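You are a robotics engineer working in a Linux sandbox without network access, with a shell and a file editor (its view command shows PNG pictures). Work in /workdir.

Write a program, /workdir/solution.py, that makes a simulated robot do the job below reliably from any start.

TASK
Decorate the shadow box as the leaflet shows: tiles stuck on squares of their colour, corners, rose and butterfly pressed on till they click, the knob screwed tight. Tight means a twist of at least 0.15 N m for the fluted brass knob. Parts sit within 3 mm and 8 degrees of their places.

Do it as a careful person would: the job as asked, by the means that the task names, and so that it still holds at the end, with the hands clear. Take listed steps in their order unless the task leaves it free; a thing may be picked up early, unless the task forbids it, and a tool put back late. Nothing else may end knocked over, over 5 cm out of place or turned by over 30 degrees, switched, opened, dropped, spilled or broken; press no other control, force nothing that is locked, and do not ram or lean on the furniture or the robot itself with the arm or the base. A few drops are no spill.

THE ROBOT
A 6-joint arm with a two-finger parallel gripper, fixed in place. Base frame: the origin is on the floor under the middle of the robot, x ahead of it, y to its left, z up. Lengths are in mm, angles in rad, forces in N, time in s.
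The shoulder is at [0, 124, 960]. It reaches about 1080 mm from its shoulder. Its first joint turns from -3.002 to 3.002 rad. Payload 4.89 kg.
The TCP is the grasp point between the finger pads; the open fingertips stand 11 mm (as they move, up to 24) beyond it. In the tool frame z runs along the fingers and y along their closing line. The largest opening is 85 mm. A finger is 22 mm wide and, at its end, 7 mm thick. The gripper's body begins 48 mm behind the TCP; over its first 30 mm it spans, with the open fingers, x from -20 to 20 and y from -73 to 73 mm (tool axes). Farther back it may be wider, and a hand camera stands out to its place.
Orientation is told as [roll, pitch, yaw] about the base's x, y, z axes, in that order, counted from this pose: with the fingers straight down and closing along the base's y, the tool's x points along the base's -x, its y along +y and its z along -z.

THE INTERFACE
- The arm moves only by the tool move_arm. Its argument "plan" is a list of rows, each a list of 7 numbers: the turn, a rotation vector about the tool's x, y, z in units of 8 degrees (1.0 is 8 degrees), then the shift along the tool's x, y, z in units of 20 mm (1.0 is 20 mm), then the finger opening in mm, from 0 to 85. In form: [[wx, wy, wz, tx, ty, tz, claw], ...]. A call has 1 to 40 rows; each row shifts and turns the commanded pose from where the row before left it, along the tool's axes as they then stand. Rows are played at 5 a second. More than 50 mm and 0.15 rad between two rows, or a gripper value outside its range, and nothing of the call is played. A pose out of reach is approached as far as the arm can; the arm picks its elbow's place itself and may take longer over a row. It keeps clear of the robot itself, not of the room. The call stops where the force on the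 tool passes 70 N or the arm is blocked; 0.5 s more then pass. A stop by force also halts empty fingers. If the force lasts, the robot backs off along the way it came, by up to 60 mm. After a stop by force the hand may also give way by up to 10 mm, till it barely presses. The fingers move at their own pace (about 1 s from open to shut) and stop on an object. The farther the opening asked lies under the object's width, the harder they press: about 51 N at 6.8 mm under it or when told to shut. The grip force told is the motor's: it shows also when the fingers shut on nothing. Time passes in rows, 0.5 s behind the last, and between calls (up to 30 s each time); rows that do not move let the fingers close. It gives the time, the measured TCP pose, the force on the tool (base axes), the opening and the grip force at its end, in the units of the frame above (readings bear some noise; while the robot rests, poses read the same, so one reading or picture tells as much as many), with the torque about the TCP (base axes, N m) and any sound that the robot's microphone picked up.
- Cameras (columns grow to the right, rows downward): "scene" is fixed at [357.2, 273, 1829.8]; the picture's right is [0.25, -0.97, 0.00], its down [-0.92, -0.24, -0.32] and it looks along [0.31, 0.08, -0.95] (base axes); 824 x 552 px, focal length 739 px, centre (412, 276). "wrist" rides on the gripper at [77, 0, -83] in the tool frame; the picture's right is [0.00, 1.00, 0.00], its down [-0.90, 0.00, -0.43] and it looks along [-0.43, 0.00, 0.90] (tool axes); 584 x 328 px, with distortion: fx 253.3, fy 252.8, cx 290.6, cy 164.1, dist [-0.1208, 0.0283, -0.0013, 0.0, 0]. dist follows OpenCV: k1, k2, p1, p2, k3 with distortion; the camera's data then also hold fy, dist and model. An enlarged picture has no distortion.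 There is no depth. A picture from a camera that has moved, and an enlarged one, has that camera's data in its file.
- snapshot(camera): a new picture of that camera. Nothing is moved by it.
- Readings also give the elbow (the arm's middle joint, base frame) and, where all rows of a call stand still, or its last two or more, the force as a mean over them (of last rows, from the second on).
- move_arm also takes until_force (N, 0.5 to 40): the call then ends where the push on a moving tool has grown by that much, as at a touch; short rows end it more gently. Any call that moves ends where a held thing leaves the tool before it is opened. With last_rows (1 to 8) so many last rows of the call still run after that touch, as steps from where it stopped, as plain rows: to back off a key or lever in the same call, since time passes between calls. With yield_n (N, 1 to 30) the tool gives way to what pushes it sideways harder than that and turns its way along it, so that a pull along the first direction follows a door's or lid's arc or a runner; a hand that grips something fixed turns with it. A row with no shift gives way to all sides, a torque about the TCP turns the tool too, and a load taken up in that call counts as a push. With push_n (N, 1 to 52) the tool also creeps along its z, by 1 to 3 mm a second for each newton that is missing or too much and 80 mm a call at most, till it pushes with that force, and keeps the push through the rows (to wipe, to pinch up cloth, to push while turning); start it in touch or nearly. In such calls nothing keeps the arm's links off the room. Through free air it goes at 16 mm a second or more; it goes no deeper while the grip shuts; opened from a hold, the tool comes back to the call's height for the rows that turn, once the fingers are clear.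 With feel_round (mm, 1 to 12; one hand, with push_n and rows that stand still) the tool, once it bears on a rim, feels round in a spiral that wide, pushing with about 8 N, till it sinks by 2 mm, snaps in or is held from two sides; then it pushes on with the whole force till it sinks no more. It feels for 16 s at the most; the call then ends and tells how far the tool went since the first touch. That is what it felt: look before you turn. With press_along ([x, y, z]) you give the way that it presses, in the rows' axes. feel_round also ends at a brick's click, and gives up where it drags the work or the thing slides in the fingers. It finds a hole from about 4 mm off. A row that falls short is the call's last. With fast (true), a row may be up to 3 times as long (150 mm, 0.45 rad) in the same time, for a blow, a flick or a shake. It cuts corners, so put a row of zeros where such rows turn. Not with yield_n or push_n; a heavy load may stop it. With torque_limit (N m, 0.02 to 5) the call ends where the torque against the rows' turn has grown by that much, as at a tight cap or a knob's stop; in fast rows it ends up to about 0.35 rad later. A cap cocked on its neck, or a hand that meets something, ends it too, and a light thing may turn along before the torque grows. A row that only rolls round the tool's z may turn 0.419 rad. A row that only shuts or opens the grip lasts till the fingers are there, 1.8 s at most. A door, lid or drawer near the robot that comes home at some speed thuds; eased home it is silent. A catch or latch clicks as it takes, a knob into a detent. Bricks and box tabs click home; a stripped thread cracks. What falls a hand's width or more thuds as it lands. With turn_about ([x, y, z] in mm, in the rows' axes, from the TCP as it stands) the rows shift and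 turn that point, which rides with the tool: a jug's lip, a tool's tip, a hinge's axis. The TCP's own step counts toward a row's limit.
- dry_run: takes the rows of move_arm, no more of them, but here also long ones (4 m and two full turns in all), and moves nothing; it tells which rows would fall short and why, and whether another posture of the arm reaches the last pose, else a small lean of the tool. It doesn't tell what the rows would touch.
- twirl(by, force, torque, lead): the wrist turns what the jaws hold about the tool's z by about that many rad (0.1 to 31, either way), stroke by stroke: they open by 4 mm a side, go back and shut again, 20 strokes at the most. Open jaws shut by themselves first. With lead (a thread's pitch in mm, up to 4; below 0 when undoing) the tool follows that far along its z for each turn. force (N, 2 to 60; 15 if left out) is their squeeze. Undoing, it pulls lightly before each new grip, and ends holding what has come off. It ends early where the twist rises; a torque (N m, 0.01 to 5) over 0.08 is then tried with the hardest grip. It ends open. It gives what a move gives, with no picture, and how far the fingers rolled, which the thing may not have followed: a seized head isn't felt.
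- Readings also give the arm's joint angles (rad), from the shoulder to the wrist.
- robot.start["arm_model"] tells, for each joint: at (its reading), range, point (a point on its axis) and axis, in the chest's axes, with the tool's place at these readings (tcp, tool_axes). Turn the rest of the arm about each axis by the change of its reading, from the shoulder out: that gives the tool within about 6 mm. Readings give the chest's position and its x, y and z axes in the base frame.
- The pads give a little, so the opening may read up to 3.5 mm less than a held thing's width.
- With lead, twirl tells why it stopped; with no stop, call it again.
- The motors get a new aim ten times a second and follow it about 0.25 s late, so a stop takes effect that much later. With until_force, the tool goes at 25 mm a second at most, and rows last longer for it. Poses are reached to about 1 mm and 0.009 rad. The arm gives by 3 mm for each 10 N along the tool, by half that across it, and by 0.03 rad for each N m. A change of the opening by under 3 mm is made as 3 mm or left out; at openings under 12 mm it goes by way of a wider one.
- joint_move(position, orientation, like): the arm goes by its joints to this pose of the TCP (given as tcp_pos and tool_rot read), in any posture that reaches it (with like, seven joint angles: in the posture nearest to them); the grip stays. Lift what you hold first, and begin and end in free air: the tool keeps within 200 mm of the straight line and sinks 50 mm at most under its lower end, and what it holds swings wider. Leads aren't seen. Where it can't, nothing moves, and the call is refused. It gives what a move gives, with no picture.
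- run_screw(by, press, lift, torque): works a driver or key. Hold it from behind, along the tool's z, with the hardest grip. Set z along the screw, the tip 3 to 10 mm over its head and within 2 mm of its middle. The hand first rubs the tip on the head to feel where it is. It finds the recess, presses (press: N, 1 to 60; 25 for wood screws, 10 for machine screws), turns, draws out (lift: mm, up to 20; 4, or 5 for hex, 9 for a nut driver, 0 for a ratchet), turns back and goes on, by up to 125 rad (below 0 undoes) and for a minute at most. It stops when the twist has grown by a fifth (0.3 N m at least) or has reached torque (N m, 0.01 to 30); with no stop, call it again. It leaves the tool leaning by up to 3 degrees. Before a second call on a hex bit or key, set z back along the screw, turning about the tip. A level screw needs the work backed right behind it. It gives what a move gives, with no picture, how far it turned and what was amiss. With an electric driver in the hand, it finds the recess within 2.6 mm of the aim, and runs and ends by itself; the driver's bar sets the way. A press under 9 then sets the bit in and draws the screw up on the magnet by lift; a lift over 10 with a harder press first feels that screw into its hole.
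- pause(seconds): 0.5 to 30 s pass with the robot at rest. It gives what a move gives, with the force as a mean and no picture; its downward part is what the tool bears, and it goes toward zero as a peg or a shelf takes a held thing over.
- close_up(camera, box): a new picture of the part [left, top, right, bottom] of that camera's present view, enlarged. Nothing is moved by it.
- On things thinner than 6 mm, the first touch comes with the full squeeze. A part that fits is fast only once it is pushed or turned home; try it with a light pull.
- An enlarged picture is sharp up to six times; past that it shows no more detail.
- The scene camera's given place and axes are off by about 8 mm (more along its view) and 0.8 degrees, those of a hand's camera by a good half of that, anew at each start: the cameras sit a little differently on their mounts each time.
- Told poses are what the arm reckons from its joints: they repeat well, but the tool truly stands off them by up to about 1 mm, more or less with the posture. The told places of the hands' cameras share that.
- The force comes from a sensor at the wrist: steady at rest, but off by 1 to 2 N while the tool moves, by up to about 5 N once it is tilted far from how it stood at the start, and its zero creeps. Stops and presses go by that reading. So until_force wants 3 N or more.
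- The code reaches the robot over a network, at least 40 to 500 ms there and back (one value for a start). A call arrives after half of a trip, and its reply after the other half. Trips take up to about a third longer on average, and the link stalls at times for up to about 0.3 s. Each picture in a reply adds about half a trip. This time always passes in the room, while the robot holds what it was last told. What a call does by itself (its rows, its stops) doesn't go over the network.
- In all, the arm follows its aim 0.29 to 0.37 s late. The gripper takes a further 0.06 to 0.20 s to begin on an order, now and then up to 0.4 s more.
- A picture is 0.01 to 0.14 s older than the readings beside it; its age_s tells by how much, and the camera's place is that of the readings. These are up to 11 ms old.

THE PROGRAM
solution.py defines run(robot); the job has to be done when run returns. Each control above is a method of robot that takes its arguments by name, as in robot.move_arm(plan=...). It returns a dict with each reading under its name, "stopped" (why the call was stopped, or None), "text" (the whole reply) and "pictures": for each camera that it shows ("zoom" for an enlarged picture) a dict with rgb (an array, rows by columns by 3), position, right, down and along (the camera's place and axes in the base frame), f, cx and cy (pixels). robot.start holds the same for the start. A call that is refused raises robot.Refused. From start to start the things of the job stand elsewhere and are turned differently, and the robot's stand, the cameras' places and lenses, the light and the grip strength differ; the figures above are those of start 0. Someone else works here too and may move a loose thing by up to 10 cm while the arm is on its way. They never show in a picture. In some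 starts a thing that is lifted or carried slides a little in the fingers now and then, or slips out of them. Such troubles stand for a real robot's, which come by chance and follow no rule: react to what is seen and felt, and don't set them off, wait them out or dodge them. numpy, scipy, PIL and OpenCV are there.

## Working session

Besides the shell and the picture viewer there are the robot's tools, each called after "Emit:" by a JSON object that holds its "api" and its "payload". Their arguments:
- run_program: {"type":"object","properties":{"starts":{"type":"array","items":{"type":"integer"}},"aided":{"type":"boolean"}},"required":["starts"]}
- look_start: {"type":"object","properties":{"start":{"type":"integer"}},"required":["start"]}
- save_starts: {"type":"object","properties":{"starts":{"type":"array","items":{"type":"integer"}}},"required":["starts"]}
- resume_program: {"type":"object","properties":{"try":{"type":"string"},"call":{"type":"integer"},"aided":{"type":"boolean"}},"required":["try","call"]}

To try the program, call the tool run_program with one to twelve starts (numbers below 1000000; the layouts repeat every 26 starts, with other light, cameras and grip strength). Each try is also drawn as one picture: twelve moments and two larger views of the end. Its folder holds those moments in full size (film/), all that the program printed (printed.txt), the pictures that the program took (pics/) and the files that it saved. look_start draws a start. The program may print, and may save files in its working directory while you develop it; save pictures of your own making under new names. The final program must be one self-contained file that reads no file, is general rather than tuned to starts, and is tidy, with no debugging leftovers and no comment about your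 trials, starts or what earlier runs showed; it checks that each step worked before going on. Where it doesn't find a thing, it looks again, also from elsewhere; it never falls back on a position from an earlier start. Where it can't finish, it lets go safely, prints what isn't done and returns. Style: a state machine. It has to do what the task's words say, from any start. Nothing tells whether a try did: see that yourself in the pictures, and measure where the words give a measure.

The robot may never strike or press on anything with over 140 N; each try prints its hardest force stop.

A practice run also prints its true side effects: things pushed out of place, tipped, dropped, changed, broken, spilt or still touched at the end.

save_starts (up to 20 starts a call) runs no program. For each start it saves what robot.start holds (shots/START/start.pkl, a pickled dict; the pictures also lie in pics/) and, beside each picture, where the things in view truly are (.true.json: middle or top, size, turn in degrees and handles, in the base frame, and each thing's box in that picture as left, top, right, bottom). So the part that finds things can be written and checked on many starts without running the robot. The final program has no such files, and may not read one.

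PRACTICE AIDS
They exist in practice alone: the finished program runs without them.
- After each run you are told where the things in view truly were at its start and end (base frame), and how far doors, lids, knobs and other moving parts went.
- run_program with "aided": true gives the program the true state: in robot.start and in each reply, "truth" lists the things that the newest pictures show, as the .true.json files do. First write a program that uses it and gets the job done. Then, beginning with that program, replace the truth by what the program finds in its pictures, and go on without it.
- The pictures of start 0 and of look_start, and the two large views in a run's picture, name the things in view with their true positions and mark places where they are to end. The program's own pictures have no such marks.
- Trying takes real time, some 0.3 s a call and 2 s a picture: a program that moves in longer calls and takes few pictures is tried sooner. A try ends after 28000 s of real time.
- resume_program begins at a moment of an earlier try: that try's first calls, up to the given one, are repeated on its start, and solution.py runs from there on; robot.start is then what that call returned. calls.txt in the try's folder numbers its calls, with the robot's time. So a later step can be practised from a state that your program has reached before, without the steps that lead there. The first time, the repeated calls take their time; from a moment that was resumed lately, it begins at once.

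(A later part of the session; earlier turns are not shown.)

Emit:
{"api": "run_program", "payload": {"starts": [187,213,220,221,227,239], "aided": true}}

```text
start 187: the program ran to its end; ended at 806 s after 461 calls; force stops 0; side effects: none; picture: runs/036_start187/film.png
truly, at the start (base frame, mm): gessoed shadow box middle [630.0, 350.0, 758.0], turned -90.0 degrees; teal pearl tile middle [746.0, 156.0, 743.0], turned -82.0 degrees; pink pearl tile middle [495.0, 132.0, 741.0], turned -26.0 degrees; teal pearl tile middle [762.0, -30.0, 742.0], turned 6.0 degrees; pink pearl tile middle [665.0, 11.0, 743.0], turned 100.0 degrees; teal pearl tile middle [575.0, -17.0, 743.0], turned -160.0 degrees; pink pearl tile middle [543.0, 45.0, 743.0], turned -176.0 degrees; teal pearl tile middle [627.0, 150.0, 743.0], turned 88.0 degrees; pink pearl tile middle [570.0, 166.0, 743.0], turned -60.0 degrees; teal pearl tile middle [638.0, 91.0, 743.0], turned 50.0 degrees; pink pearl tile middle [709.0, -35.0, 741.0], turned 49.0 degrees; filigree corner middle [582.0, 766.0, 736.0], turned -169.0 degrees; filigree corner middle [533.0, 553.0, 744.0], turned -84.0 degrees; filigree corner middle [503.0, 738.0, 742.0], turned -73.0 degrees; filigree corner middle [593.0, 613.0, 744.0], turned 180.0 degrees; brass keyhole trim middle [781.0, 647.0, 742.0], turned 177.0 degrees
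truly, at the end (base frame, mm): gessoed shadow box middle [630.0, 351.0, 758.0], turned -90.0 degrees; teal pearl tile middle [527.0, 382.0, 770.0], turned -90.0 degrees; pink pearl tile middle [526.0, 411.0, 770.0], turned 90.0 degrees; teal pearl tile middle [570.0, 455.0, 771.0], turned -1.0 degrees; pink pearl tile middle [659.0, 454.0, 770.0], turned 90.0 degrees; teal pearl tile middle [631.0, 455.0, 770.0], turned 180.0 degrees; pink pearl tile middle [527.0, 292.0, 770.0], turned -90.0 degrees; teal pearl tile middle [527.0, 321.0, 771.0], turned 90.0 degrees; pink pearl tile middle [600.0, 454.0, 771.0], turned -90.0 degrees; teal pearl tile middle [690.0, 454.0, 770.0], turned 90.0 degrees; pink pearl tile middle [527.0, 352.0, 770.0], turned -180.0 degrees; filigree corner middle [582.0, 766.0, 736.0], turned -169.0 degrees; filigree corner middle [533.0, 553.0, 744.0], turned -84.0 degrees; filigree corner middle [503.0, 738.0, 742.0], turned -73.0 degrees; filigree corner middle [593.0, 613.0, 744.0], turned 180.0 degrees; brass keyhole trim middle [781.0, 647.0, 742.0], turned 177.0 degrees
The box is decorated.
TILT [2.4/0.8]:0>0 [4.8/0.4]:1>0 [2.6/0.5]:1>1 [6.9/1.9]:1>1 [2.8/0.2]:2>2 [5.1/1.0]:0>0 [1.2/0.5]:0>1 [7.8/1.4]:0>1 [2.0/0.6]:1>1 [5.4/1.7]:1>1

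start 213: the program ran to its end; ended at 698 s after 433 calls; force stops 0; side effects: none; picture: runs/036_start213/film.png
truly, at the start (base frame, mm): gessoed shadow box middle [630.0, 350.0, 758.0], turned -90.0 degrees; teal pearl tile middle [746.0, 156.0, 743.0], turned -82.0 degrees; pink pearl tile middle [495.0, 132.0, 741.0], turned -26.0 degrees; teal pearl tile middle [762.0, -30.0, 742.0], turned 6.0 degrees; pink pearl tile middle [665.0, 11.0, 743.0], turned 100.0 degrees; teal pearl tile middle [575.0, -17.0, 743.0], turned -160.0 degrees; pink pearl tile middle [543.0, 45.0, 743.0], turned -176.0 degrees; teal pearl tile middle [627.0, 150.0, 743.0], turned 88.0 degrees; pink pearl tile middle [570.0, 166.0, 743.0], turned -60.0 degrees; teal pearl tile middle [638.0, 91.0, 743.0], turned 50.0 degrees; pink pearl tile middle [709.0, -34.0, 741.0], turned 49.0 degrees; filigree corner middle [582.0, 766.0, 736.0], turned -169.0 degrees; filigree corner middle [532.0, 553.0, 744.0], turned -84.0 degrees; filigree corner middle [502.0, 738.0, 742.0], turned -73.0 degrees; filigree corner middle [593.0, 613.0, 744.0], turned 180.0 degrees; brass keyhole trim middle [781.0, 647.0, 742.0], turned 177.0 degrees
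truly, at the end (base frame, mm): gessoed shadow box middle [629.0, 351.0, 758.0], turned -90.0 degrees; teal pearl tile middle [569.0, 455.0, 770.0], turned -90.0 degrees; pink pearl tile middle [526.0, 410.0, 771.0], turned 89.0 degrees; teal pearl tile middle [628.0, 455.0, 770.0], turned -1.0 degrees; pink pearl tile middle [659.0, 454.0, 770.0], turned 89.0 degrees; teal pearl tile middle [526.0, 381.0, 770.0], turned 180.0 degrees; pink pearl tile middle [527.0, 291.0, 770.0], turned -90.0 degrees; teal pearl tile middle [526.0, 322.0, 770.0], turned 89.0 degrees; pink pearl tile middle [599.0, 454.0, 771.0], turned -90.0 degrees; teal pearl tile middle [688.0, 454.0, 770.0], turned 90.0 degrees; pink pearl tile middle [526.0, 351.0, 770.0], turned 90.0 degrees; filigree corner middle [582.0, 766.0, 736.0], turned -169.0 degrees; filigree corner middle [532.0, 553.0, 744.0], turned -84.0 degrees; filigree corner middle [502.0, 738.0, 742.0], turned -73.0 degrees; filigree corner middle [593.0, 613.0, 744.0], turned 180.0 degrees; brass keyhole trim middle [781.0, 647.0, 742.0], turned 177.0 degrees
The box is decorated.
TILT [2.8/0.5]:0>1 [4.5/0.8]:0>1 [2.3/0.3]:0>0 [8.5/1.4]:0>0 [2.5/0.0]:0>0 [5.0/0.9]:2>1 [2.6/0.3]:0>0 [6.5/0.9]:1>2 [2.6/0.5]:1>1 [5.0/0.8]:1>1

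start 220: the program ran to its end; ended at 720 s after 458 calls; force stops 0; side effects: sb tile9 broken; picture: runs/036_start220/film.png
truly, at the start (base frame, mm): gessoed shadow box middle [570.0, 409.0, 758.0], turned -7.0 degrees; teal pearl tile middle [611.0, 230.0, 739.0], turned -140.0 degrees; pink pearl tile middle [698.0, 232.0, 739.0], turned 12.0 degrees; teal pearl tile middle [653.0, 23.0, 743.0], turned 14.0 degrees; pink pearl tile middle [728.0, 64.0, 743.0], turned -18.0 degrees; teal pearl tile middle [611.0, 51.0, 743.0], turned 94.0 degrees; pink pearl tile middle [604.0, 118.0, 743.0], turned -117.0 degrees; teal pearl tile middle [464.0, 178.0, 743.0], turned -119.0 degrees; pink pearl tile middle [678.0, 162.0, 743.0], turned -69.0 degrees; teal pearl tile middle [705.0, 13.0, 740.0], turned -103.0 degrees; pink pearl tile middle [495.0, 34.0, 743.0], turned 162.0 degrees; filigree corner middle [618.0, 840.0, 736.0], turned -3.0 degrees; filigree corner middle [467.0, 725.0, 744.0], turned 170.0 degrees; filigree corner middle [454.0, 636.0, 746.0], turned -50.0 degrees; filigree corner middle [543.0, 663.0, 744.0], turned 180.0 degrees; brass keyhole trim middle [783.0, 743.0, 734.0], turned 141.0 degrees
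truly, at the end (base frame, mm): gessoed shadow box middle [569.0, 408.0, 758.0], turned -7.0 degrees; teal pearl tile middle [527.0, 309.0, 770.0], turned 174.0 degrees; pink pearl tile middle [464.0, 390.0, 771.0], turned -97.0 degrees; teal pearl tile middle [467.0, 421.0, 770.0], turned 83.0 degrees; pink pearl tile middle [471.0, 450.0, 771.0], turned -7.0 degrees; teal pearl tile middle [474.0, 481.0, 770.0], turned 173.0 degrees; pink pearl tile middle [617.0, 298.0, 770.0], turned -97.0 degrees; teal pearl tile middle [587.0, 302.0, 770.0], turned -97.0 degrees; pink pearl tile middle [557.0, 306.0, 770.0], turned -98.0 degrees; teal pearl tile middle [460.0, 360.0, 770.0], turned 84.0 degrees; filigree corner middle [618.0, 840.0, 736.0], turned -3.0 degrees; filigree corner middle [467.0, 725.0, 744.0], turned 170.0 degrees; filigree corner middle [454.0, 636.0, 746.0], turned -50.0 degrees; filigree corner middle [543.0, 663.0, 744.0], turned 180.0 degrees; brass keyhole trim middle [783.0, 743.0, 734.0], turned 141.0 degrees; fluted brass knob middle [537.0, 830.0, 746.0], turned 146.0 degrees
The box is decorated.
TILT [2.8/0.3]:1>1 [5.0/0.9]:1>1 [1.6/0.1]:1>1 [7.6/2.1]:1>30 [2.8/0.4]:1>1 [5.3/0.7]:1>1 [1.9/0.2]:1>1 [7.5/1.1]:1>1 [2.6/0.5]:1>1 [5.3/1.2]:1>1

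start 221: the program ran to its end; ended at 972 s after 478 calls; force stops 0; side effects: none; picture: runs/036_start221/film.png
truly, at the start (base frame, mm): gessoed shadow box middle [657.0, -82.0, 758.0], turned -2.0 degrees; teal pearl tile middle [720.0, -288.0, 743.0], turned -116.0 degrees; pink pearl tile middle [661.0, -323.0, 743.0], turned 152.0 degrees; teal pearl tile middle [822.0, -485.0, 740.0], turned -61.0 degrees; pink pearl tile middle [599.0, -444.0, 743.0], turned 5.0 degrees; teal pearl tile middle [808.0, -397.0, 743.0], turned 59.0 degrees; pink pearl tile middle [836.0, -353.0, 740.0], turned -71.0 degrees; teal pearl tile middle [792.0, -312.0, 743.0], turned -154.0 degrees; pink pearl tile middle [538.0, -413.0, 738.0], turned 170.0 degrees; teal pearl tile middle [716.0, -403.0, 743.0], turned 53.0 degrees; pink pearl tile middle [604.0, -383.0, 743.0], turned -30.0 degrees; filigree corner middle [552.0, 271.0, 746.0], turned -2.0 degrees; filigree corner middle [728.0, 324.0, 736.0], turned 96.0 degrees; filigree corner middle [627.0, 245.0, 744.0], turned 161.0 degrees; filigree corner middle [542.0, 146.0, 742.0], turned 26.0 degrees; brass keyhole trim middle [758.0, 130.0, 742.0], turned 40.0 degrees
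truly, at the end (base frame, mm): gessoed shadow box middle [659.0, -83.0, 758.0], turned -2.0 degrees; teal pearl tile middle [555.0, -138.0, 770.0], turned -93.0 degrees; pink pearl tile middle [558.0, -49.0, 771.0], turned 178.0 degrees; teal pearl tile middle [558.0, -19.0, 770.0], turned -92.0 degrees; pink pearl tile middle [716.0, -188.0, 771.0], turned 87.0 degrees; teal pearl tile middle [556.0, -80.0, 770.0], turned -2.0 degrees; pink pearl tile middle [656.0, -186.0, 770.0], turned -93.0 degrees; teal pearl tile middle [626.0, -184.0, 770.0], turned -92.0 degrees; pink pearl tile middle [595.0, -183.0, 771.0], turned 178.0 degrees; teal pearl tile middle [686.0, -186.0, 770.0], turned 88.0 degrees; pink pearl tile middle [554.0, -110.0, 770.0], turned -92.0 degrees; filigree corner middle [552.0, 271.0, 746.0], turned -2.0 degrees; filigree corner middle [728.0, 324.0, 736.0], turned 96.0 degrees; filigree corner middle [627.0, 245.0, 744.0], turned 161.0 degrees; filigree corner middle [542.0, 146.0, 742.0], turned 26.0 degrees; brass keyhole trim middle [758.0, 130.0, 742.0], turned 40.0 degrees
The box is decorated.
TILT [2.9/0.9]:1>1 [4.7/0.8]:1>1 [2.5/0.1]:1>1 [7.3/2.4]:1>2 [2.4/1.0]:1>1 [5.2/0.4]:1>1 [1.7/0.3]:1>1 [7.7/2.2]:1>1 [2.7/0.5]:1>1 [5.4/1.0]:1>1

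start 227: the program ran to its end; ended at 732 s after 442 calls; force stops 0; side effects: none; picture: runs/036_start227/film.png
truly, at the start (base frame, mm): gessoed shadow box middle [515.0, 382.0, 758.0], turned -9.0 degrees; teal pearl tile middle [641.0, 195.0, 743.0], turned -86.0 degrees; pink pearl tile middle [384.0, 158.0, 734.0], turned 178.0 degrees; teal pearl tile middle [665.0, 58.0, 743.0], turned -101.0 degrees; pink pearl tile middle [424.0, 105.0, 743.0], turned 142.0 degrees; teal pearl tile middle [700.0, 140.0, 734.0], turned 124.0 degrees; pink pearl tile middle [538.0, 137.0, 743.0], turned -168.0 degrees; teal pearl tile middle [549.0, 200.0, 743.0], turned -60.0 degrees; pink pearl tile middle [467.0, 208.0, 743.0], turned 9.0 degrees; teal pearl tile middle [647.0, 127.0, 743.0], turned -27.0 degrees; pink pearl tile middle [548.0, 37.0, 743.0], turned 101.0 degrees; filigree corner middle [419.0, 718.0, 744.0], turned 60.0 degrees; filigree corner middle [395.0, 615.0, 744.0], turned 169.0 degrees; filigree corner middle [572.0, 738.0, 744.0], turned -40.0 degrees; filigree corner middle [487.0, 834.0, 736.0], turned 50.0 degrees; brass keyhole trim middle [645.0, 680.0, 742.0], turned -90.0 degrees
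truly, at the end (base frame, mm): gessoed shadow box middle [514.0, 382.0, 758.0], turned -10.0 degrees; teal pearl tile middle [467.0, 286.0, 770.0], turned -99.0 degrees; pink pearl tile middle [418.0, 429.0, 770.0], turned -100.0 degrees; teal pearl tile middle [412.0, 400.0, 770.0], turned -10.0 degrees; pink pearl tile middle [555.0, 272.0, 770.0], turned 170.0 degrees; teal pearl tile middle [423.0, 459.0, 770.0], turned 170.0 degrees; pink pearl tile middle [498.0, 281.0, 770.0], turned 171.0 degrees; teal pearl tile middle [526.0, 276.0, 770.0], turned -100.0 degrees; pink pearl tile middle [408.0, 371.0, 770.0], turned 80.0 degrees; teal pearl tile middle [404.0, 340.0, 771.0], turned -9.0 degrees; pink pearl tile middle [438.0, 291.0, 770.0], turned 80.0 degrees; filigree corner middle [419.0, 718.0, 744.0], turned 60.0 degrees; filigree corner middle [395.0, 615.0, 744.0], turned 169.0 degrees; filigree corner middle [572.0, 738.0, 744.0], turned -40.0 degrees; filigree corner middle [487.0, 834.0, 736.0], turned 50.0 degrees; brass keyhole trim middle [645.0, 680.0, 742.0], turned -90.0 degrees
The box is decorated.
TILT [2.3/0.3]:2>2 [5.2/1.4]:1>1 [2.6/0.7]:1>2 [7.9/1.6]:1>1 [2.8/0.3]:2>2 [5.5/1.3]:1>1 [2.9/0.8]:1>1 [8.4/1.7]:2>1 [2.6/0.3]:1>1 [5.1/0.6]:1>1

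start 239: the program ran to its end; ended at 1206 s after 588 calls; force stops 0; side effects: none; picture: runs/036_start239/film.png
truly, at the start (base frame, mm): gessoed shadow box middle [630.0, 350.0, 758.0], turned -90.0 degrees; teal pearl tile middle [746.0, 156.0, 743.0], turned -82.0 degrees; pink pearl tile middle [495.0, 132.0, 741.0], turned -26.0 degrees; teal pearl tile middle [762.0, -30.0, 742.0], turned 6.0 degrees; pink pearl tile middle [665.0, 11.0, 743.0], turned 100.0 degrees; teal pearl tile middle [575.0, -17.0, 743.0], turned -160.0 degrees; pink pearl tile middle [543.0, 45.0, 743.0], turned -176.0 degrees; teal pearl tile middle [627.0, 150.0, 743.0], turned 88.0 degrees; pink pearl tile middle [570.0, 166.0, 743.0], turned -60.0 degrees; teal pearl tile middle [638.0, 91.0, 743.0], turned 50.0 degrees; pink pearl tile middle [709.0, -35.0, 741.0], turned 49.0 degrees; filigree corner middle [582.0, 766.0, 736.0], turned -169.0 degrees; filigree corner middle [533.0, 553.0, 744.0], turned -84.0 degrees; filigree corner middle [503.0, 738.0, 742.0], turned -73.0 degrees; filigree corner middle [593.0, 613.0, 744.0], turned 180.0 degrees; brass keyhole trim middle [781.0, 647.0, 742.0], turned 177.0 degrees
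truly, at the end (base frame, mm): gessoed shadow box middle [634.0, 351.0, 758.0], turned -89.0 degrees; teal pearl tile middle [531.0, 381.0, 770.0], turned -89.0 degrees; pink pearl tile middle [603.0, 454.0, 770.0], turned 1.0 degrees; teal pearl tile middle [574.0, 454.0, 770.0], turned 1.0 degrees; pink pearl tile middle [663.0, 455.0, 770.0], turned 91.0 degrees; teal pearl tile middle [633.0, 455.0, 770.0], turned -179.0 degrees; pink pearl tile middle [531.0, 292.0, 770.0], turned -89.0 degrees; teal pearl tile middle [532.0, 320.0, 770.0], turned 91.0 degrees; pink pearl tile middle [529.0, 352.0, 770.0], turned 1.0 degrees; teal pearl tile middle [693.0, 456.0, 770.0], turned 90.0 degrees; pink pearl tile middle [528.0, 412.0, 770.0], turned 91.0 degrees; filigree corner middle [582.0, 766.0, 736.0], turned -169.0 degrees; filigree corner middle [533.0, 553.0, 744.0], turned -84.0 degrees; filigree corner middle [503.0, 738.0, 742.0], turned -73.0 degrees; filigree corner middle [593.0, 613.0, 744.0], turned 180.0 degrees; brass keyhole trim middle [781.0, 647.0, 742.0], turned 177.0 degrees
FASTEN: the arm did not get there (stopped in row 1: the held thing left the tool; the commanded pose is now the measured one)
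The box is decorated.
TILT [2.4/0.6]:1>1 [4.3/1.0]:1>1 [1.5/0.2]:1>1 [5.1/0.8]:2>2 [2.3/0.5]:1>1 [4.4/0.7]:2>1 [2.6/0.4]:3>3 [4.8/0.5]:2>2 [2.8/0.3]:3>3 [5.1/0.4]:2>3
```

```bash
cd /workdir; ls; wc -l src/*.py; cat src/10* src/20* src/30* src/40*
```

```text
__pycache__
dev
log.txt
pics
runs
shots
solution.py
src
start0
tmp
   97 src/10_geometry.py
  143 src/20_kit.py
  192 src/30_arm.py
   99 src/40_pictures.py
  140 src/50_finding.py
  102 src/60_fitting.py
   74 src/65_poses.py
  131 src/70_terrain.py
  235 src/75_planning.py
  199 src/80_eyes.py
  191 src/85_hand.py
  246 src/90_job.py
 1849 total
from dataclasses import dataclass
from enum import Enum, auto
from functools import lru_cache
from itertools import product

import cv2
import numpy as np
from scipy import ndimage
from scipy.optimize import least_squares
from scipy.spatial import cKDTree
from scipy.spatial.transform import Rotation

UP = np.array([0.0, 0.0, 1.0])


class Setback(Exception):
    """A step did not work out; the state machine decides what to do next."""


# ---------------------------------------------------------------- geometry

def unit(v):
    v = np.asarray(v, float)
    return v / np.maximum(np.linalg.norm(v, axis=-1, keepdims=True), 1e-12)


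def wrap(angle, period=2 * np.pi):
    return (angle + period / 2) % period - period / 2


def heading(angle):
    return np.array([np.cos(angle), np.sin(angle), 0.0])


def rotation(vector):
    return cv2.Rodrigues(np.asarray(vector, float))[0]


def rotation_vector(matrix):
    return Rotation.from_matrix(matrix).as_rotvec()


def angle_between(a, b):
    return float(np.arccos(np.clip(unit(a) @ unit(b), -1, 1)))


def swing(a, b):
    """The smallest rotation that takes direction a to direction b."""
    return rotation(unit(np.cross(a, b)) * angle_between(a, b))


def frame(origin=(0, 0, 0), axes=None, yaw=0.0):
    pose = np.eye(4)
    pose[:3, :3] = rotation(UP * yaw) if axes is None else axes
    pose[:3, 3] = origin
    return pose


def inverse(pose):
    return frame(-pose[:3, :3].T @ pose[:3, 3], pose[:3, :3].T)


def apply(pose, points):
    return np.asarray(points, float) @ pose[:3, :3].T + pose[:3, 3]


def shifted(pose, offset):
    return frame(pose[:3, 3] + offset, pose[:3, :3])


def nudged(pose, step):
    """The pose shifted by step[:3] and turned about its origin by step[3:]."""
    return frame(pose[:3, 3] + step[:3], rotation(step[3:]) @ pose[:3, :3])


def slid(pose, point, step):
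    """The pose carried along as a point is shifted by step[:3] and turned by step[3:]."""
    return nudged(frame(point), step) @ shifted(pose, -point)


def difference(pose, other):
    """The step that nudges other onto pose."""
    return np.r_[pose[:3, 3] - other[:3, 3], rotation_vector(pose[:3, :3] @ other[:3, :3].T)]


def yaw_of(pose):
    return float(np.arctan2(pose[1, 0], pose[0, 0]))


def tilt_of(pose):
    return angle_between(pose[:3, 2], UP)


def grid(*axes):
    return np.stack(np.meshgrid(*axes, indexing="ij"), -1).reshape(-1, len(axes)).astype(float)


# ---------------------------------------------------------------- the kit

def rectangle(half_x, half_y=None):
    return np.array([[1, 1], [-1, 1], [-1, -1], [1, -1]]) * [half_x, half_y or half_x]


def circle(radius, count=36):
    angles = np.arange(count) * 2 * np.pi / count
    return radius * np.c_[np.cos(angles), np.sin(angles)]


def mirrored(half, signs):
    return np.vstack([half, np.array(half)[::-1] * signs])


def raised(outline, height):
    return np.c_[outline, np.full(len(outline), float(height))]


def prism(outline, bottom, top):
    return np.array([raised(outline, bottom), raised(outline, top)])


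def turned(*profile):
    return np.array([raised(circle(radius), height) for radius, height in profile])


def along_edges(starts, ends, spacing):
    """Points along straight edges, and the direction of the edge at each."""
    counts = np.int32(np.ceil(np.linalg.norm(ends - starts, axis=1) / spacing))
    points = [a + (b - a) * (k + 0.5) / n for a, b, n in zip(starts, ends, counts) for k in range(n)]
    return np.reshape(points, (-1, 3)), np.repeat(unit(ends - starts), counts, axis=0)


class Shape:
    """A body made of solids, each a stack of rings. Marks are rings that show within its outline."""

    def __init__(self, *solids, marks=()):
        self.solids = solids
        self.corners = np.vstack([solid.reshape(-1, 3) for solid in solids])
        self.middle = (self.corners.min(0) + self.corners.max(0)) / 2
        self.radius = np.linalg.norm(self.corners - self.middle, axis=1).max()
        self.height = self.corners[:, 2].max()
        self.widest = max(solids[0][::-1], key=lambda ring: cv2.contourArea(np.float32(ring[:, :2])))
        spacing = self.radius / 50
        pairs = [(s, np.roll(s, 1, axis=1)) for s in solids] + [(s[:-1], s[1:]) for s in solids]
        starts, ends = (np.vstack([pair[k].reshape(-1, 3) for pair in pairs]) for k in (0, 1))
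        self.points = along_edges(starts, ends, spacing)[0]
        self.marks = [along_edges(ring, np.roll(ring, 1, axis=0), 2 * spacing) for ring in marks]


@dataclass(frozen=True, eq=False)
class Kind:
    """A kind of part. Its frame has the origin under its middle or its hole, and z up."""

    name: str
    colours: tuple
    shape: Shape
    width: float       # between the pads
    waist: float       # the height at which the pads take it
    floor: float       # the height that the fingertips stay above
    closings: tuple    # the directions, in degrees, along which the fingers may close
    symmetry: int = 1  # how many ways round it may sit
    spots: tuple = (0,)

    @property
    def tile(self):
        return self.shape is TILE_SHAPE

    @property
    def face(self):
        """The shape and the colours by which it is known when it lies on the table."""
        return (TILE_TOP, (f"{self.colours[0]} top",)) if self.tile else (self.shape, self.colours)


@dataclass(eq=False)
class Part:
    kind: Kind
    pose: np.ndarray
    score: float = 1.0


@dataclass(eq=False)
class Place:
    """Where on the box a part belongs, and at which step of the leaflet."""

    step: int
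    kind: Kind
    seat: np.ndarray
    entry: float = 0.0      # how high over its seat the part meets its pin or the stud
    pin: tuple = (0, 0, 0)  # where a brass pin stands, seen from the seat
    done: bool = False


BOX_HALF, BOX_OPENING, BOX_HEIGHT, BOX_DEPTH = 127.0, 79.0, 36.0, 30.0
BOARD_HALF, BOARD_APART, BOARD_HEIGHT = (140.0, 100.0), 280.0, 8.0
SQUARES = np.array([(-103, y) for y in range(-60, 61, 30)] + [(x, -103) for x in range(-60, 61, 30)], float)
POST_RADIUS, POST_TOP, STUD_HEIGHT, KEYHOLE = 11.0, -9.1, 20.0, 38.0
ANY_WAY = tuple(range(0, 360, 15))

BOX_TOP = Shape(*(prism((rectangle(BOX_HALF, (BOX_HALF - BOX_OPENING) / 2) + (0, (BOX_HALF + BOX_OPENING) / 2))
                        @ rotation(UP * side * np.pi / 2)[:2, :2], -0.1, 0) for side in range(4)))
DOT = Shape(prism(circle(3.8), -0.1, 0))
PIN = Shape(turned((2.5, 0), (2.5, 5), (1.4, 7)))
TILE_SHAPE = Shape(np.array([raised(rectangle(half), z) for half, z in ((10.2, 0), (11, 0.8), (11, 8.2), (10.2, 9))]))
TILE_TOP = Shape(prism(rectangle(10.7), 8.4, 8.6))
CORNER_SHAPE = Shape(prism([(-16.4, -16.4), (30.4, -16.4), (27.3, -7.7), (16.9, -3.7), (10.3, 10.3),
                            (-3.7, 16.9), (-7.7, 27.3), (-16.4, 30.4)], 0, 2.6),
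                     turned((7.5, 2.6), (7.5, 11)), marks=[raised(circle(7.5), 11)])
TRIM_SHAPE = Shape(prism(mirrored(mirrored([(61.8, 0), (53.8, 6.9), (50.8, 12.4), (44, 16.7), (38, 14.8)], (-1, 1)), (1, -1)),
                         0, 6.0))
KNOB_SHAPE = Shape(turned((8.5, 0), (9, 3), (6.3, 4.5), (6.3, 8.5), (12.2, 13.5), (14.5, 17.5), (14.7, 24),
                          (12.3, 28.7), (6, 31), (1, 33)))
ROSE_SHAPE = Shape(turned((15.2, 0), (17.1, 2), (17.2, 8), (14, 10), (9, 13), (3, 15.3)))
BUTTERFLY_SHAPE = Shape(prism(mirrored([(1.2, 12.4), (2.9, 10), (2.6, 7), (4, 7), (9, 14), (16, 18.7), (23.8, 21.2),
                                        (27.5, 17.5), (28.8, 10.5), (27, 4.7), (24, 0.7), (19, -1.7), (22.5, -6),
                                        (23.8, -12.3), (19.5, -18), (13.2, -20.6), (8.5, -18), (4.3, -12.6),
                                        (2.3, -12.6), (0, -20)], (-1, 1)), 0, 2.5),
                        turned((7, 2.5), (7, 11.7), (3, 13.5)), marks=[raised(circle(7), 11.7)])

TILES = {colour: Kind(f"{colour} tile", (colour, "dark"), TILE_SHAPE, 22, 5, 1.5, (0, 90, 180, 270), 4)
         for colour in ("pink", "teal")}
CORNER = Kind("corner", ("pewter", "dark"), CORNER_SHAPE, 15, 8, 4.2, ANY_WAY)
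TRIM = Kind("keyhole trim", ("brass",), TRIM_SHAPE, 30, 4, 1.3, (*range(45, 136, 15), *range(225, 316, 15)),
            spots=(0, -14, 14, -28, 28))
KNOB = Kind("knob", ("brass",), KNOB_SHAPE, 29.5, 21, 13, ANY_WAY, 24)
ROSE = Kind("rose", ("purple",), ROSE_SHAPE, 34, 4.5, 1.5, ANY_WAY, 24)
BUTTERFLY = Kind("butterfly", ("copper",), BUTTERFLY_SHAPE, 14, 8, 4.2, ANY_WAY)
CLICKS = (CORNER, ROSE, BUTTERFLY)
KINDS = (TRIM, ROSE, BUTTERFLY, KNOB, *TILES.values(), CORNER)


def leaflet(square_colours):
    """The places on the box, in the order of the leaflet's steps."""
    pegs = [(rotation(UP * yaw) @ (-109, -109, 0), yaw) for yaw in np.arange(4) * np.pi / 2]
    return ([Place(2, TILES[colour], frame((x, y, 0))) for (x, y), colour in zip(SQUARES, square_colours)]
            + [Place(3, CORNER, frame(origin, yaw=yaw), PIN.height) for origin, yaw in pegs]
            + [Place(4, TRIM, frame((0, 103, 0)), STUD_HEIGHT, (KEYHOLE, 0, 0)),
               Place(5, KNOB, frame((-28, 103, TRIM_SHAPE.height)), STUD_HEIGHT - TRIM_SHAPE.height),
               Place(6, ROSE, frame((-30, -27.3, POST_TOP)), PIN.height),
               Place(6, BUTTERFLY, frame((30, 30, POST_TOP)), PIN.height)])


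# ---------------------------------------------------------------- the arm

TIP = 24.0
ROW_TURN = np.radians(8)
ROW_SHIFT = 20.0
MAX_ROWS = 40
GIVE = np.array([0.12, 0.12, 0.3])  # mm for each newton
MOUNT = frame((76.9, 0, -83), np.array([[0, -0.9028, -0.4301], [1, 0, 0], [0, -0.4301, 0.9028]]))


def tip_length(opening):
    """How far the fingertips stand beyond the TCP."""
    return float(np.interp(opening, [0, 13, 22, 28, 34, 45, 60, 85],
                           [23.8, 24.2, 24.1, 23.8, 23.3, 22.0, 19.1, 10.9]))


class Kinematics:
    """Closed-form posture of the arm, elbow up, from the robot's own arm model."""

    def __init__(self, start):
        model = start["arm_model"]
        points = np.array(model["point"]) + start["chest position"]
        tcp = np.array(model["tcp"]) + start["chest position"]
        side, link, along = (np.array(model["axis"][k]) for k in (1, 5, 6))
        self.base = points[0]
        self.offset = (points[5] - points[0]) @ side
        self.wrist_width = (points[5] - points[4]) @ side
        self.upper, self.fore = (np.linalg.norm(np.cross(points[k + 1] - points[k], side))
                                 for k in (2, 3))
        self.wrist_link = abs((points[6] - points[5]) @ link)
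        self.hand = (tcp - points[5]) @ along
        self.max_roll = model["range"][6][1] - 0.06

    def outward(self, point):
        return unit((np.asarray(point) - self.base) * [1, 1, 0])

    def _wrist(self, tcp, along):
        centre = tcp - self.hand * along
        x, y = centre[:2] - self.base[:2]
        swivel = np.arctan2(y, x) - np.arcsin(min(1.0, self.offset / np.hypot(x, y)))
        side = heading(swivel + np.pi / 2)
        return centre, side, unit(np.cross(along, side))

    def roll(self, pose):
        """The angle of the last joint: 0 with the camera on the robot's side."""
        link = self._wrist(pose[:3, 3], pose[:3, 2])[2]
        return float(np.arctan2(link @ pose[:3, 1], -link @ pose[:3, 0]))

    def pose(self, tcp, along, roll):
        x = rotation(along * roll) @ -self._wrist(tcp, along)[2]
        return frame(tcp, np.column_stack([x, np.cross(along, x), along]))

    def _forearm_end(self, pose):
        centre, side, link = self._wrist(pose[:3, 3], pose[:3, 2])
        knee = centre - self.wrist_link * link
        return centre, knee, side, knee - self.offset * side - self.base

    def slack(self, pose):
        """How much farther the arm could stretch."""
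        return self.upper + self.fore - np.linalg.norm(self._forearm_end(pose)[3])

    def reaches(self, pose, margin=4.0):
        _, _, side, span = self._forearm_end(pose)
        return (self.slack(pose) >= margin and span @ np.cross(side, UP) > 150
                and abs(side @ pose[:3, 2]) < 0.9 and abs(self.roll(pose)) <= self.max_roll)

    def links(self, pose):
        """Points along the wrist and the near half of the forearm."""
        centre, knee, side, span = self._forearm_end(pose)
        end = knee - self.wrist_width * side
        return np.array([centre + 70 * pose[:3, 2], centre, knee + 35 * unit(knee - centre), knee, (knee + end) / 2,
                         end, end - 35 * side, end - 100 * unit(span), end - 200 * unit(span)])

    def between(self, start, end, step, turn=0.14):
        """Poses that lead the fingertips straight from start to end within the joints' ranges."""
        tips = [apply(pose, (0, 0, TIP)) for pose in (start, end)]
        rolls = [self.roll(start), self.roll(end)]

        def at(share):
            along = unit(start[:3, 2] * (1 - share) + end[:3, 2] * share)
            tip = tips[0] * (1 - share) + tips[1] * share
            return self.pose(tip - TIP * along, along, rolls[0] * (1 - share) + rolls[1] * share)

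        count = 1
        while True:
            poses = [at(share) for share in np.linspace(0, 1, count + 1)]
            steps = np.reshape([difference(b, a) for a, b in zip(poses, poses[1:])], (-1, 2, 3))
            excess = (np.linalg.norm(steps, axis=2) / (step, turn)).max()
            if excess <= 1 or count > 200:
                return poses[1:]
            count = int(np.ceil(count * excess))


class Arm:
    """Moves the tool to poses in the base frame and keeps the latest readings."""

    def __init__(self, robot):
        self.robot = robot
        self.kinematics = Kinematics(robot.start)
        self.bias = np.zeros(3)
        self.bias_samples = 0
        self.zero = np.zeros(3)
        self.heard = ""
        self.read(robot.start)
        self.aim = self.pose
        self.claw = min(85.0, self.width)

    def read(self, reply):
        self.reply = reply
        self.width = reply["grip_width"]
        self.force = np.array(reply.get("mean force", reply["ft_force"])) - self.zero
        self.heard += "".join(line for line in reply["text"].splitlines() if line.startswith("heard"))
        return reply

    @property
    def pose(self):
        axes = Rotation.from_euler("xyz", self.reply["tool_rot"]).as_matrix() @ np.diag([-1, 1, -1])
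        return frame(self.bias + self.reply["tcp_pos"], axes)

    def agree_with(self, pose):
        """Brings the TCP readings into line with the pose that the hand camera's data give."""
        self.bias_samples = min(self.bias_samples + 1, 12)
        change = (pose[:3, 3] - self.pose[:3, 3]) / self.bias_samples
        self.bias = self.bias + change
        self.aim = shifted(self.aim, change)

    def play(self, poses, **options):
        """Plays one row for each pose; tells why the arm stopped early, if it did."""
        for first in range(0, len(poses), MAX_ROWS):
            chain = [self.aim] + poses[first:first + MAX_ROWS]
            steps = [inverse(a) @ b for a, b in zip(chain, chain[1:])]
            rows = [np.r_[rotation_vector(s[:3, :3]) / ROW_TURN, s[:3, 3] / ROW_SHIFT, self.claw]
                    for s in steps]
            stopped = self.read(self.robot.move_arm(plan=np.round(rows, 6).tolist(), **options))["stopped"]
            self.aim = chain[-1]
            if stopped or "push_n" in options:
                self.aim = shifted(self.pose, -GIVE * self.force * ("push_n" in options))
                return stopped
        return None

    def move(self, *waypoints, step=42.0, **options):
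        """Goes through free air and comes to rest at the last waypoint."""
        poses = []
        for start, end in zip((self.aim,) + waypoints, waypoints):
            poses += self.kinematics.between(start, end, step)
        stopped = self.play(poses + [poses[-1]] * 2, **options)
        error = difference(self.pose, self.aim)
        if stopped or np.linalg.norm(error[:3]) > 8 or np.linalg.norm(error[3:]) > 0.06:
            self.aim = self.pose
            raise Setback(f"the arm did not get there ({stopped or 'it fell short'})")
        self.aim = nudged(self.aim, error * 0.5)

    def approach(self, pose):
        """Goes slowly to a pose close to things, and stops if it meets one."""
        self.move(pose, step=5.0, until_force=12)

    def settle(self, pose, tolerance=0.25):
        """Goes to a pose nearby and trims away what the joints' friction leaves over."""
        for _ in range(5):
            self.approach(pose)
            if np.linalg.norm((apply(self.pose, (0, 0, TIP)) - apply(pose, (0, 0, TIP)))[:2]) < tolerance:
                break

    def feel(self, offset, force, step=1.0):
        """Shifts the tool slowly till it meets this force; tells whether it did."""
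        count = max(1, int(np.ceil(np.linalg.norm(offset) / step)))
        poses = [shifted(self.aim, offset * (k + 1) / count) for k in range(count)]
        return bool(self.play(poses, until_force=force))

    def tare(self):
        """Takes the force that is read now, in free air, for none."""
        self.zero = self.zero + self.force
        self.force = np.zeros(3)

    def bear(self, push):
        """Leans straight down on something fixed with this force, unless a sound comes first."""
        heard = self.heard
        for _ in range(8):
            excess = self.force - push * UP
            if abs(excess[2]) < 1 + 0.08 * push or self.heard != heard:
                break
            pose = shifted(self.aim, np.clip(GIVE * excess, (-1, -1, -8), (1, 1, 8)))
            self.play(self.kinematics.between(self.aim, pose, 2.0) + [pose] * 2)

    def rest(self, rows=2, **options):
        return self.play([self.aim] * rows, **options)

    def grip(self, opening):
        self.claw = float(np.clip(opening, 0, 85))
        self.rest()


# ---------------------------------------------------------------- pictures

class Picture:
    """A picture without distortion, and the pose of the camera that took it."""

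    def __init__(self, data, correction=np.eye(4), white=(1, 1, 1)):
        u, _, v = np.linalg.svd(np.column_stack([data["right"], data["down"], data["along"]]))
        self.told = frame(data["position"], u @ v)
        self.pose = self.told @ correction
        self.f = data["f"]
        self.centre = np.array([data["cx"], data["cy"]])
        self.rgb = np.asarray(data["rgb"], np.float32) / np.float32(white)
        self.hidden = np.zeros(self.rgb.shape[:2], np.uint8)

    @property
    def tool(self):
        return self.told @ inverse(MOUNT)

    def project(self, points):
        local = apply(inverse(self.pose), points)
        return self.f * local[..., :2] / np.maximum(local[..., 2:], 1.0) + self.centre

    def rays(self, pixels):
        flat = (np.asarray(pixels, float) - self.centre) / self.f
        return unit(np.concatenate([flat, np.ones_like(flat[..., :1])], -1)) @ self.pose[:3, :3].T

    def at_height(self, pixels, height):
        rays = self.rays(pixels)
        return self.pose[:3, 3] + rays * (height - self.pose[2, 3]) / rays[..., 2:]

    def scale_at(self, point):
        """Pixels for each millimetre."""
        return self.f / apply(inverse(self.pose), point)[2]

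    def shows(self, pixels, margin=0):
        size = np.array(self.rgb.shape[1::-1])
        return np.all((pixels >= margin) & (pixels <= size - 1 - margin), axis=-1)

    def hide(self, points):
        """Marks what lies behind a convex body as not to be relied on."""
        pixels = self.project(points[apply(inverse(self.pose), points)[:, 2] > 1]) - self.centre
        pixels /= np.maximum(np.linalg.norm(pixels, axis=1, keepdims=True) / 9999, 1)
        if len(pixels):
            cv2.fillConvexPoly(self.hidden, cv2.convexHull(np.int32(pixels + self.centre)), 1)

    def clear(self, pixels):
        column, row = np.int32(np.clip(pixels, 0, np.array(self.hidden.shape[::-1]) - 1)).T
        return self.shows(pixels, 4) & (self.hidden[row, column].T == 0)

    def plan_view(self, image, plane, half, cell):
        """An image of this picture laid on a plane (rows along its x); zero where it is hidden."""
        ticks = np.arange(-round(half / cell), round(half / cell) + 1) * cell
        pixels = self.project(apply(plane, grid(ticks, ticks, [0]))).reshape(len(ticks), -1, 2)
        smooth = blur(image, 0.4 * cell * abs(self.scale_at(plane[:3, 3])))
        return sample(smooth, pixels) * self.clear(pixels)


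def blur(image, sigma):
    return cv2.GaussianBlur(image, (0, 0), float(np.clip(sigma, 0.3, 30)))


def sample(image, pixels):
    pixels = np.clip(pixels, -9999, 9999).astype(np.float32)
    return cv2.remap(image, pixels[..., 0], pixels[..., 1], cv2.INTER_LINEAR,
                     borderMode=cv2.BORDER_REPLICATE)


class HandCamera:
    def __init__(self, robot, arm):
        self.robot = robot
        self.arm = arm
        self.lens = robot.start["pictures"]["wrist"]
        self.correction = np.eye(4)
        self.white = np.ones(3)

    def look(self, point, radius):
        """An enlarged picture that holds a ball of this radius round the point."""
        lens = self.lens
        size = np.array(lens["rgb"].shape[1::-1], float)
        local = apply(inverse(self.arm.pose @ MOUNT @ self.correction), point)
        flat = local[:2] / local[2]
        r2 = flat @ flat
        middle = [lens["cx"], lens["cy"]] + lens["f"] * flat * (
            1 + lens["dist"][0] * r2 + lens["dist"][1] * r2 * r2)
        half = size / size[1] * np.clip(lens["f"] * radius / local[2], size[1] / 12, size[1] / 2)
        middle = np.clip(middle, half, size - half)
        box = np.clip(np.r_[middle - half, middle + half], 0, np.r_[size, size])
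        reply = self.robot.close_up(camera="wrist", box=box.tolist())
        picture = Picture(reply["pictures"]["zoom"], self.correction, self.white)
        self.arm.agree_with(picture.tool)
        inner, tip = self.arm.width / 2 - 0.7, tip_length(self.arm.width) + 1
        pad = grid([-12, 12], [inner, inner + 10], [tip, tip - 40])
        back = grid([-12, 12], [inner + 16], [tip - 20])
        link = grid([-18, 18], [inner + 5, inner + 30], [tip - 36, -50])
        for body, side in product((np.vstack([pad, back]), link), (-1, 1)):
            picture.hide(apply(picture.tool, body * [1, side, 1]))
        return picture
```

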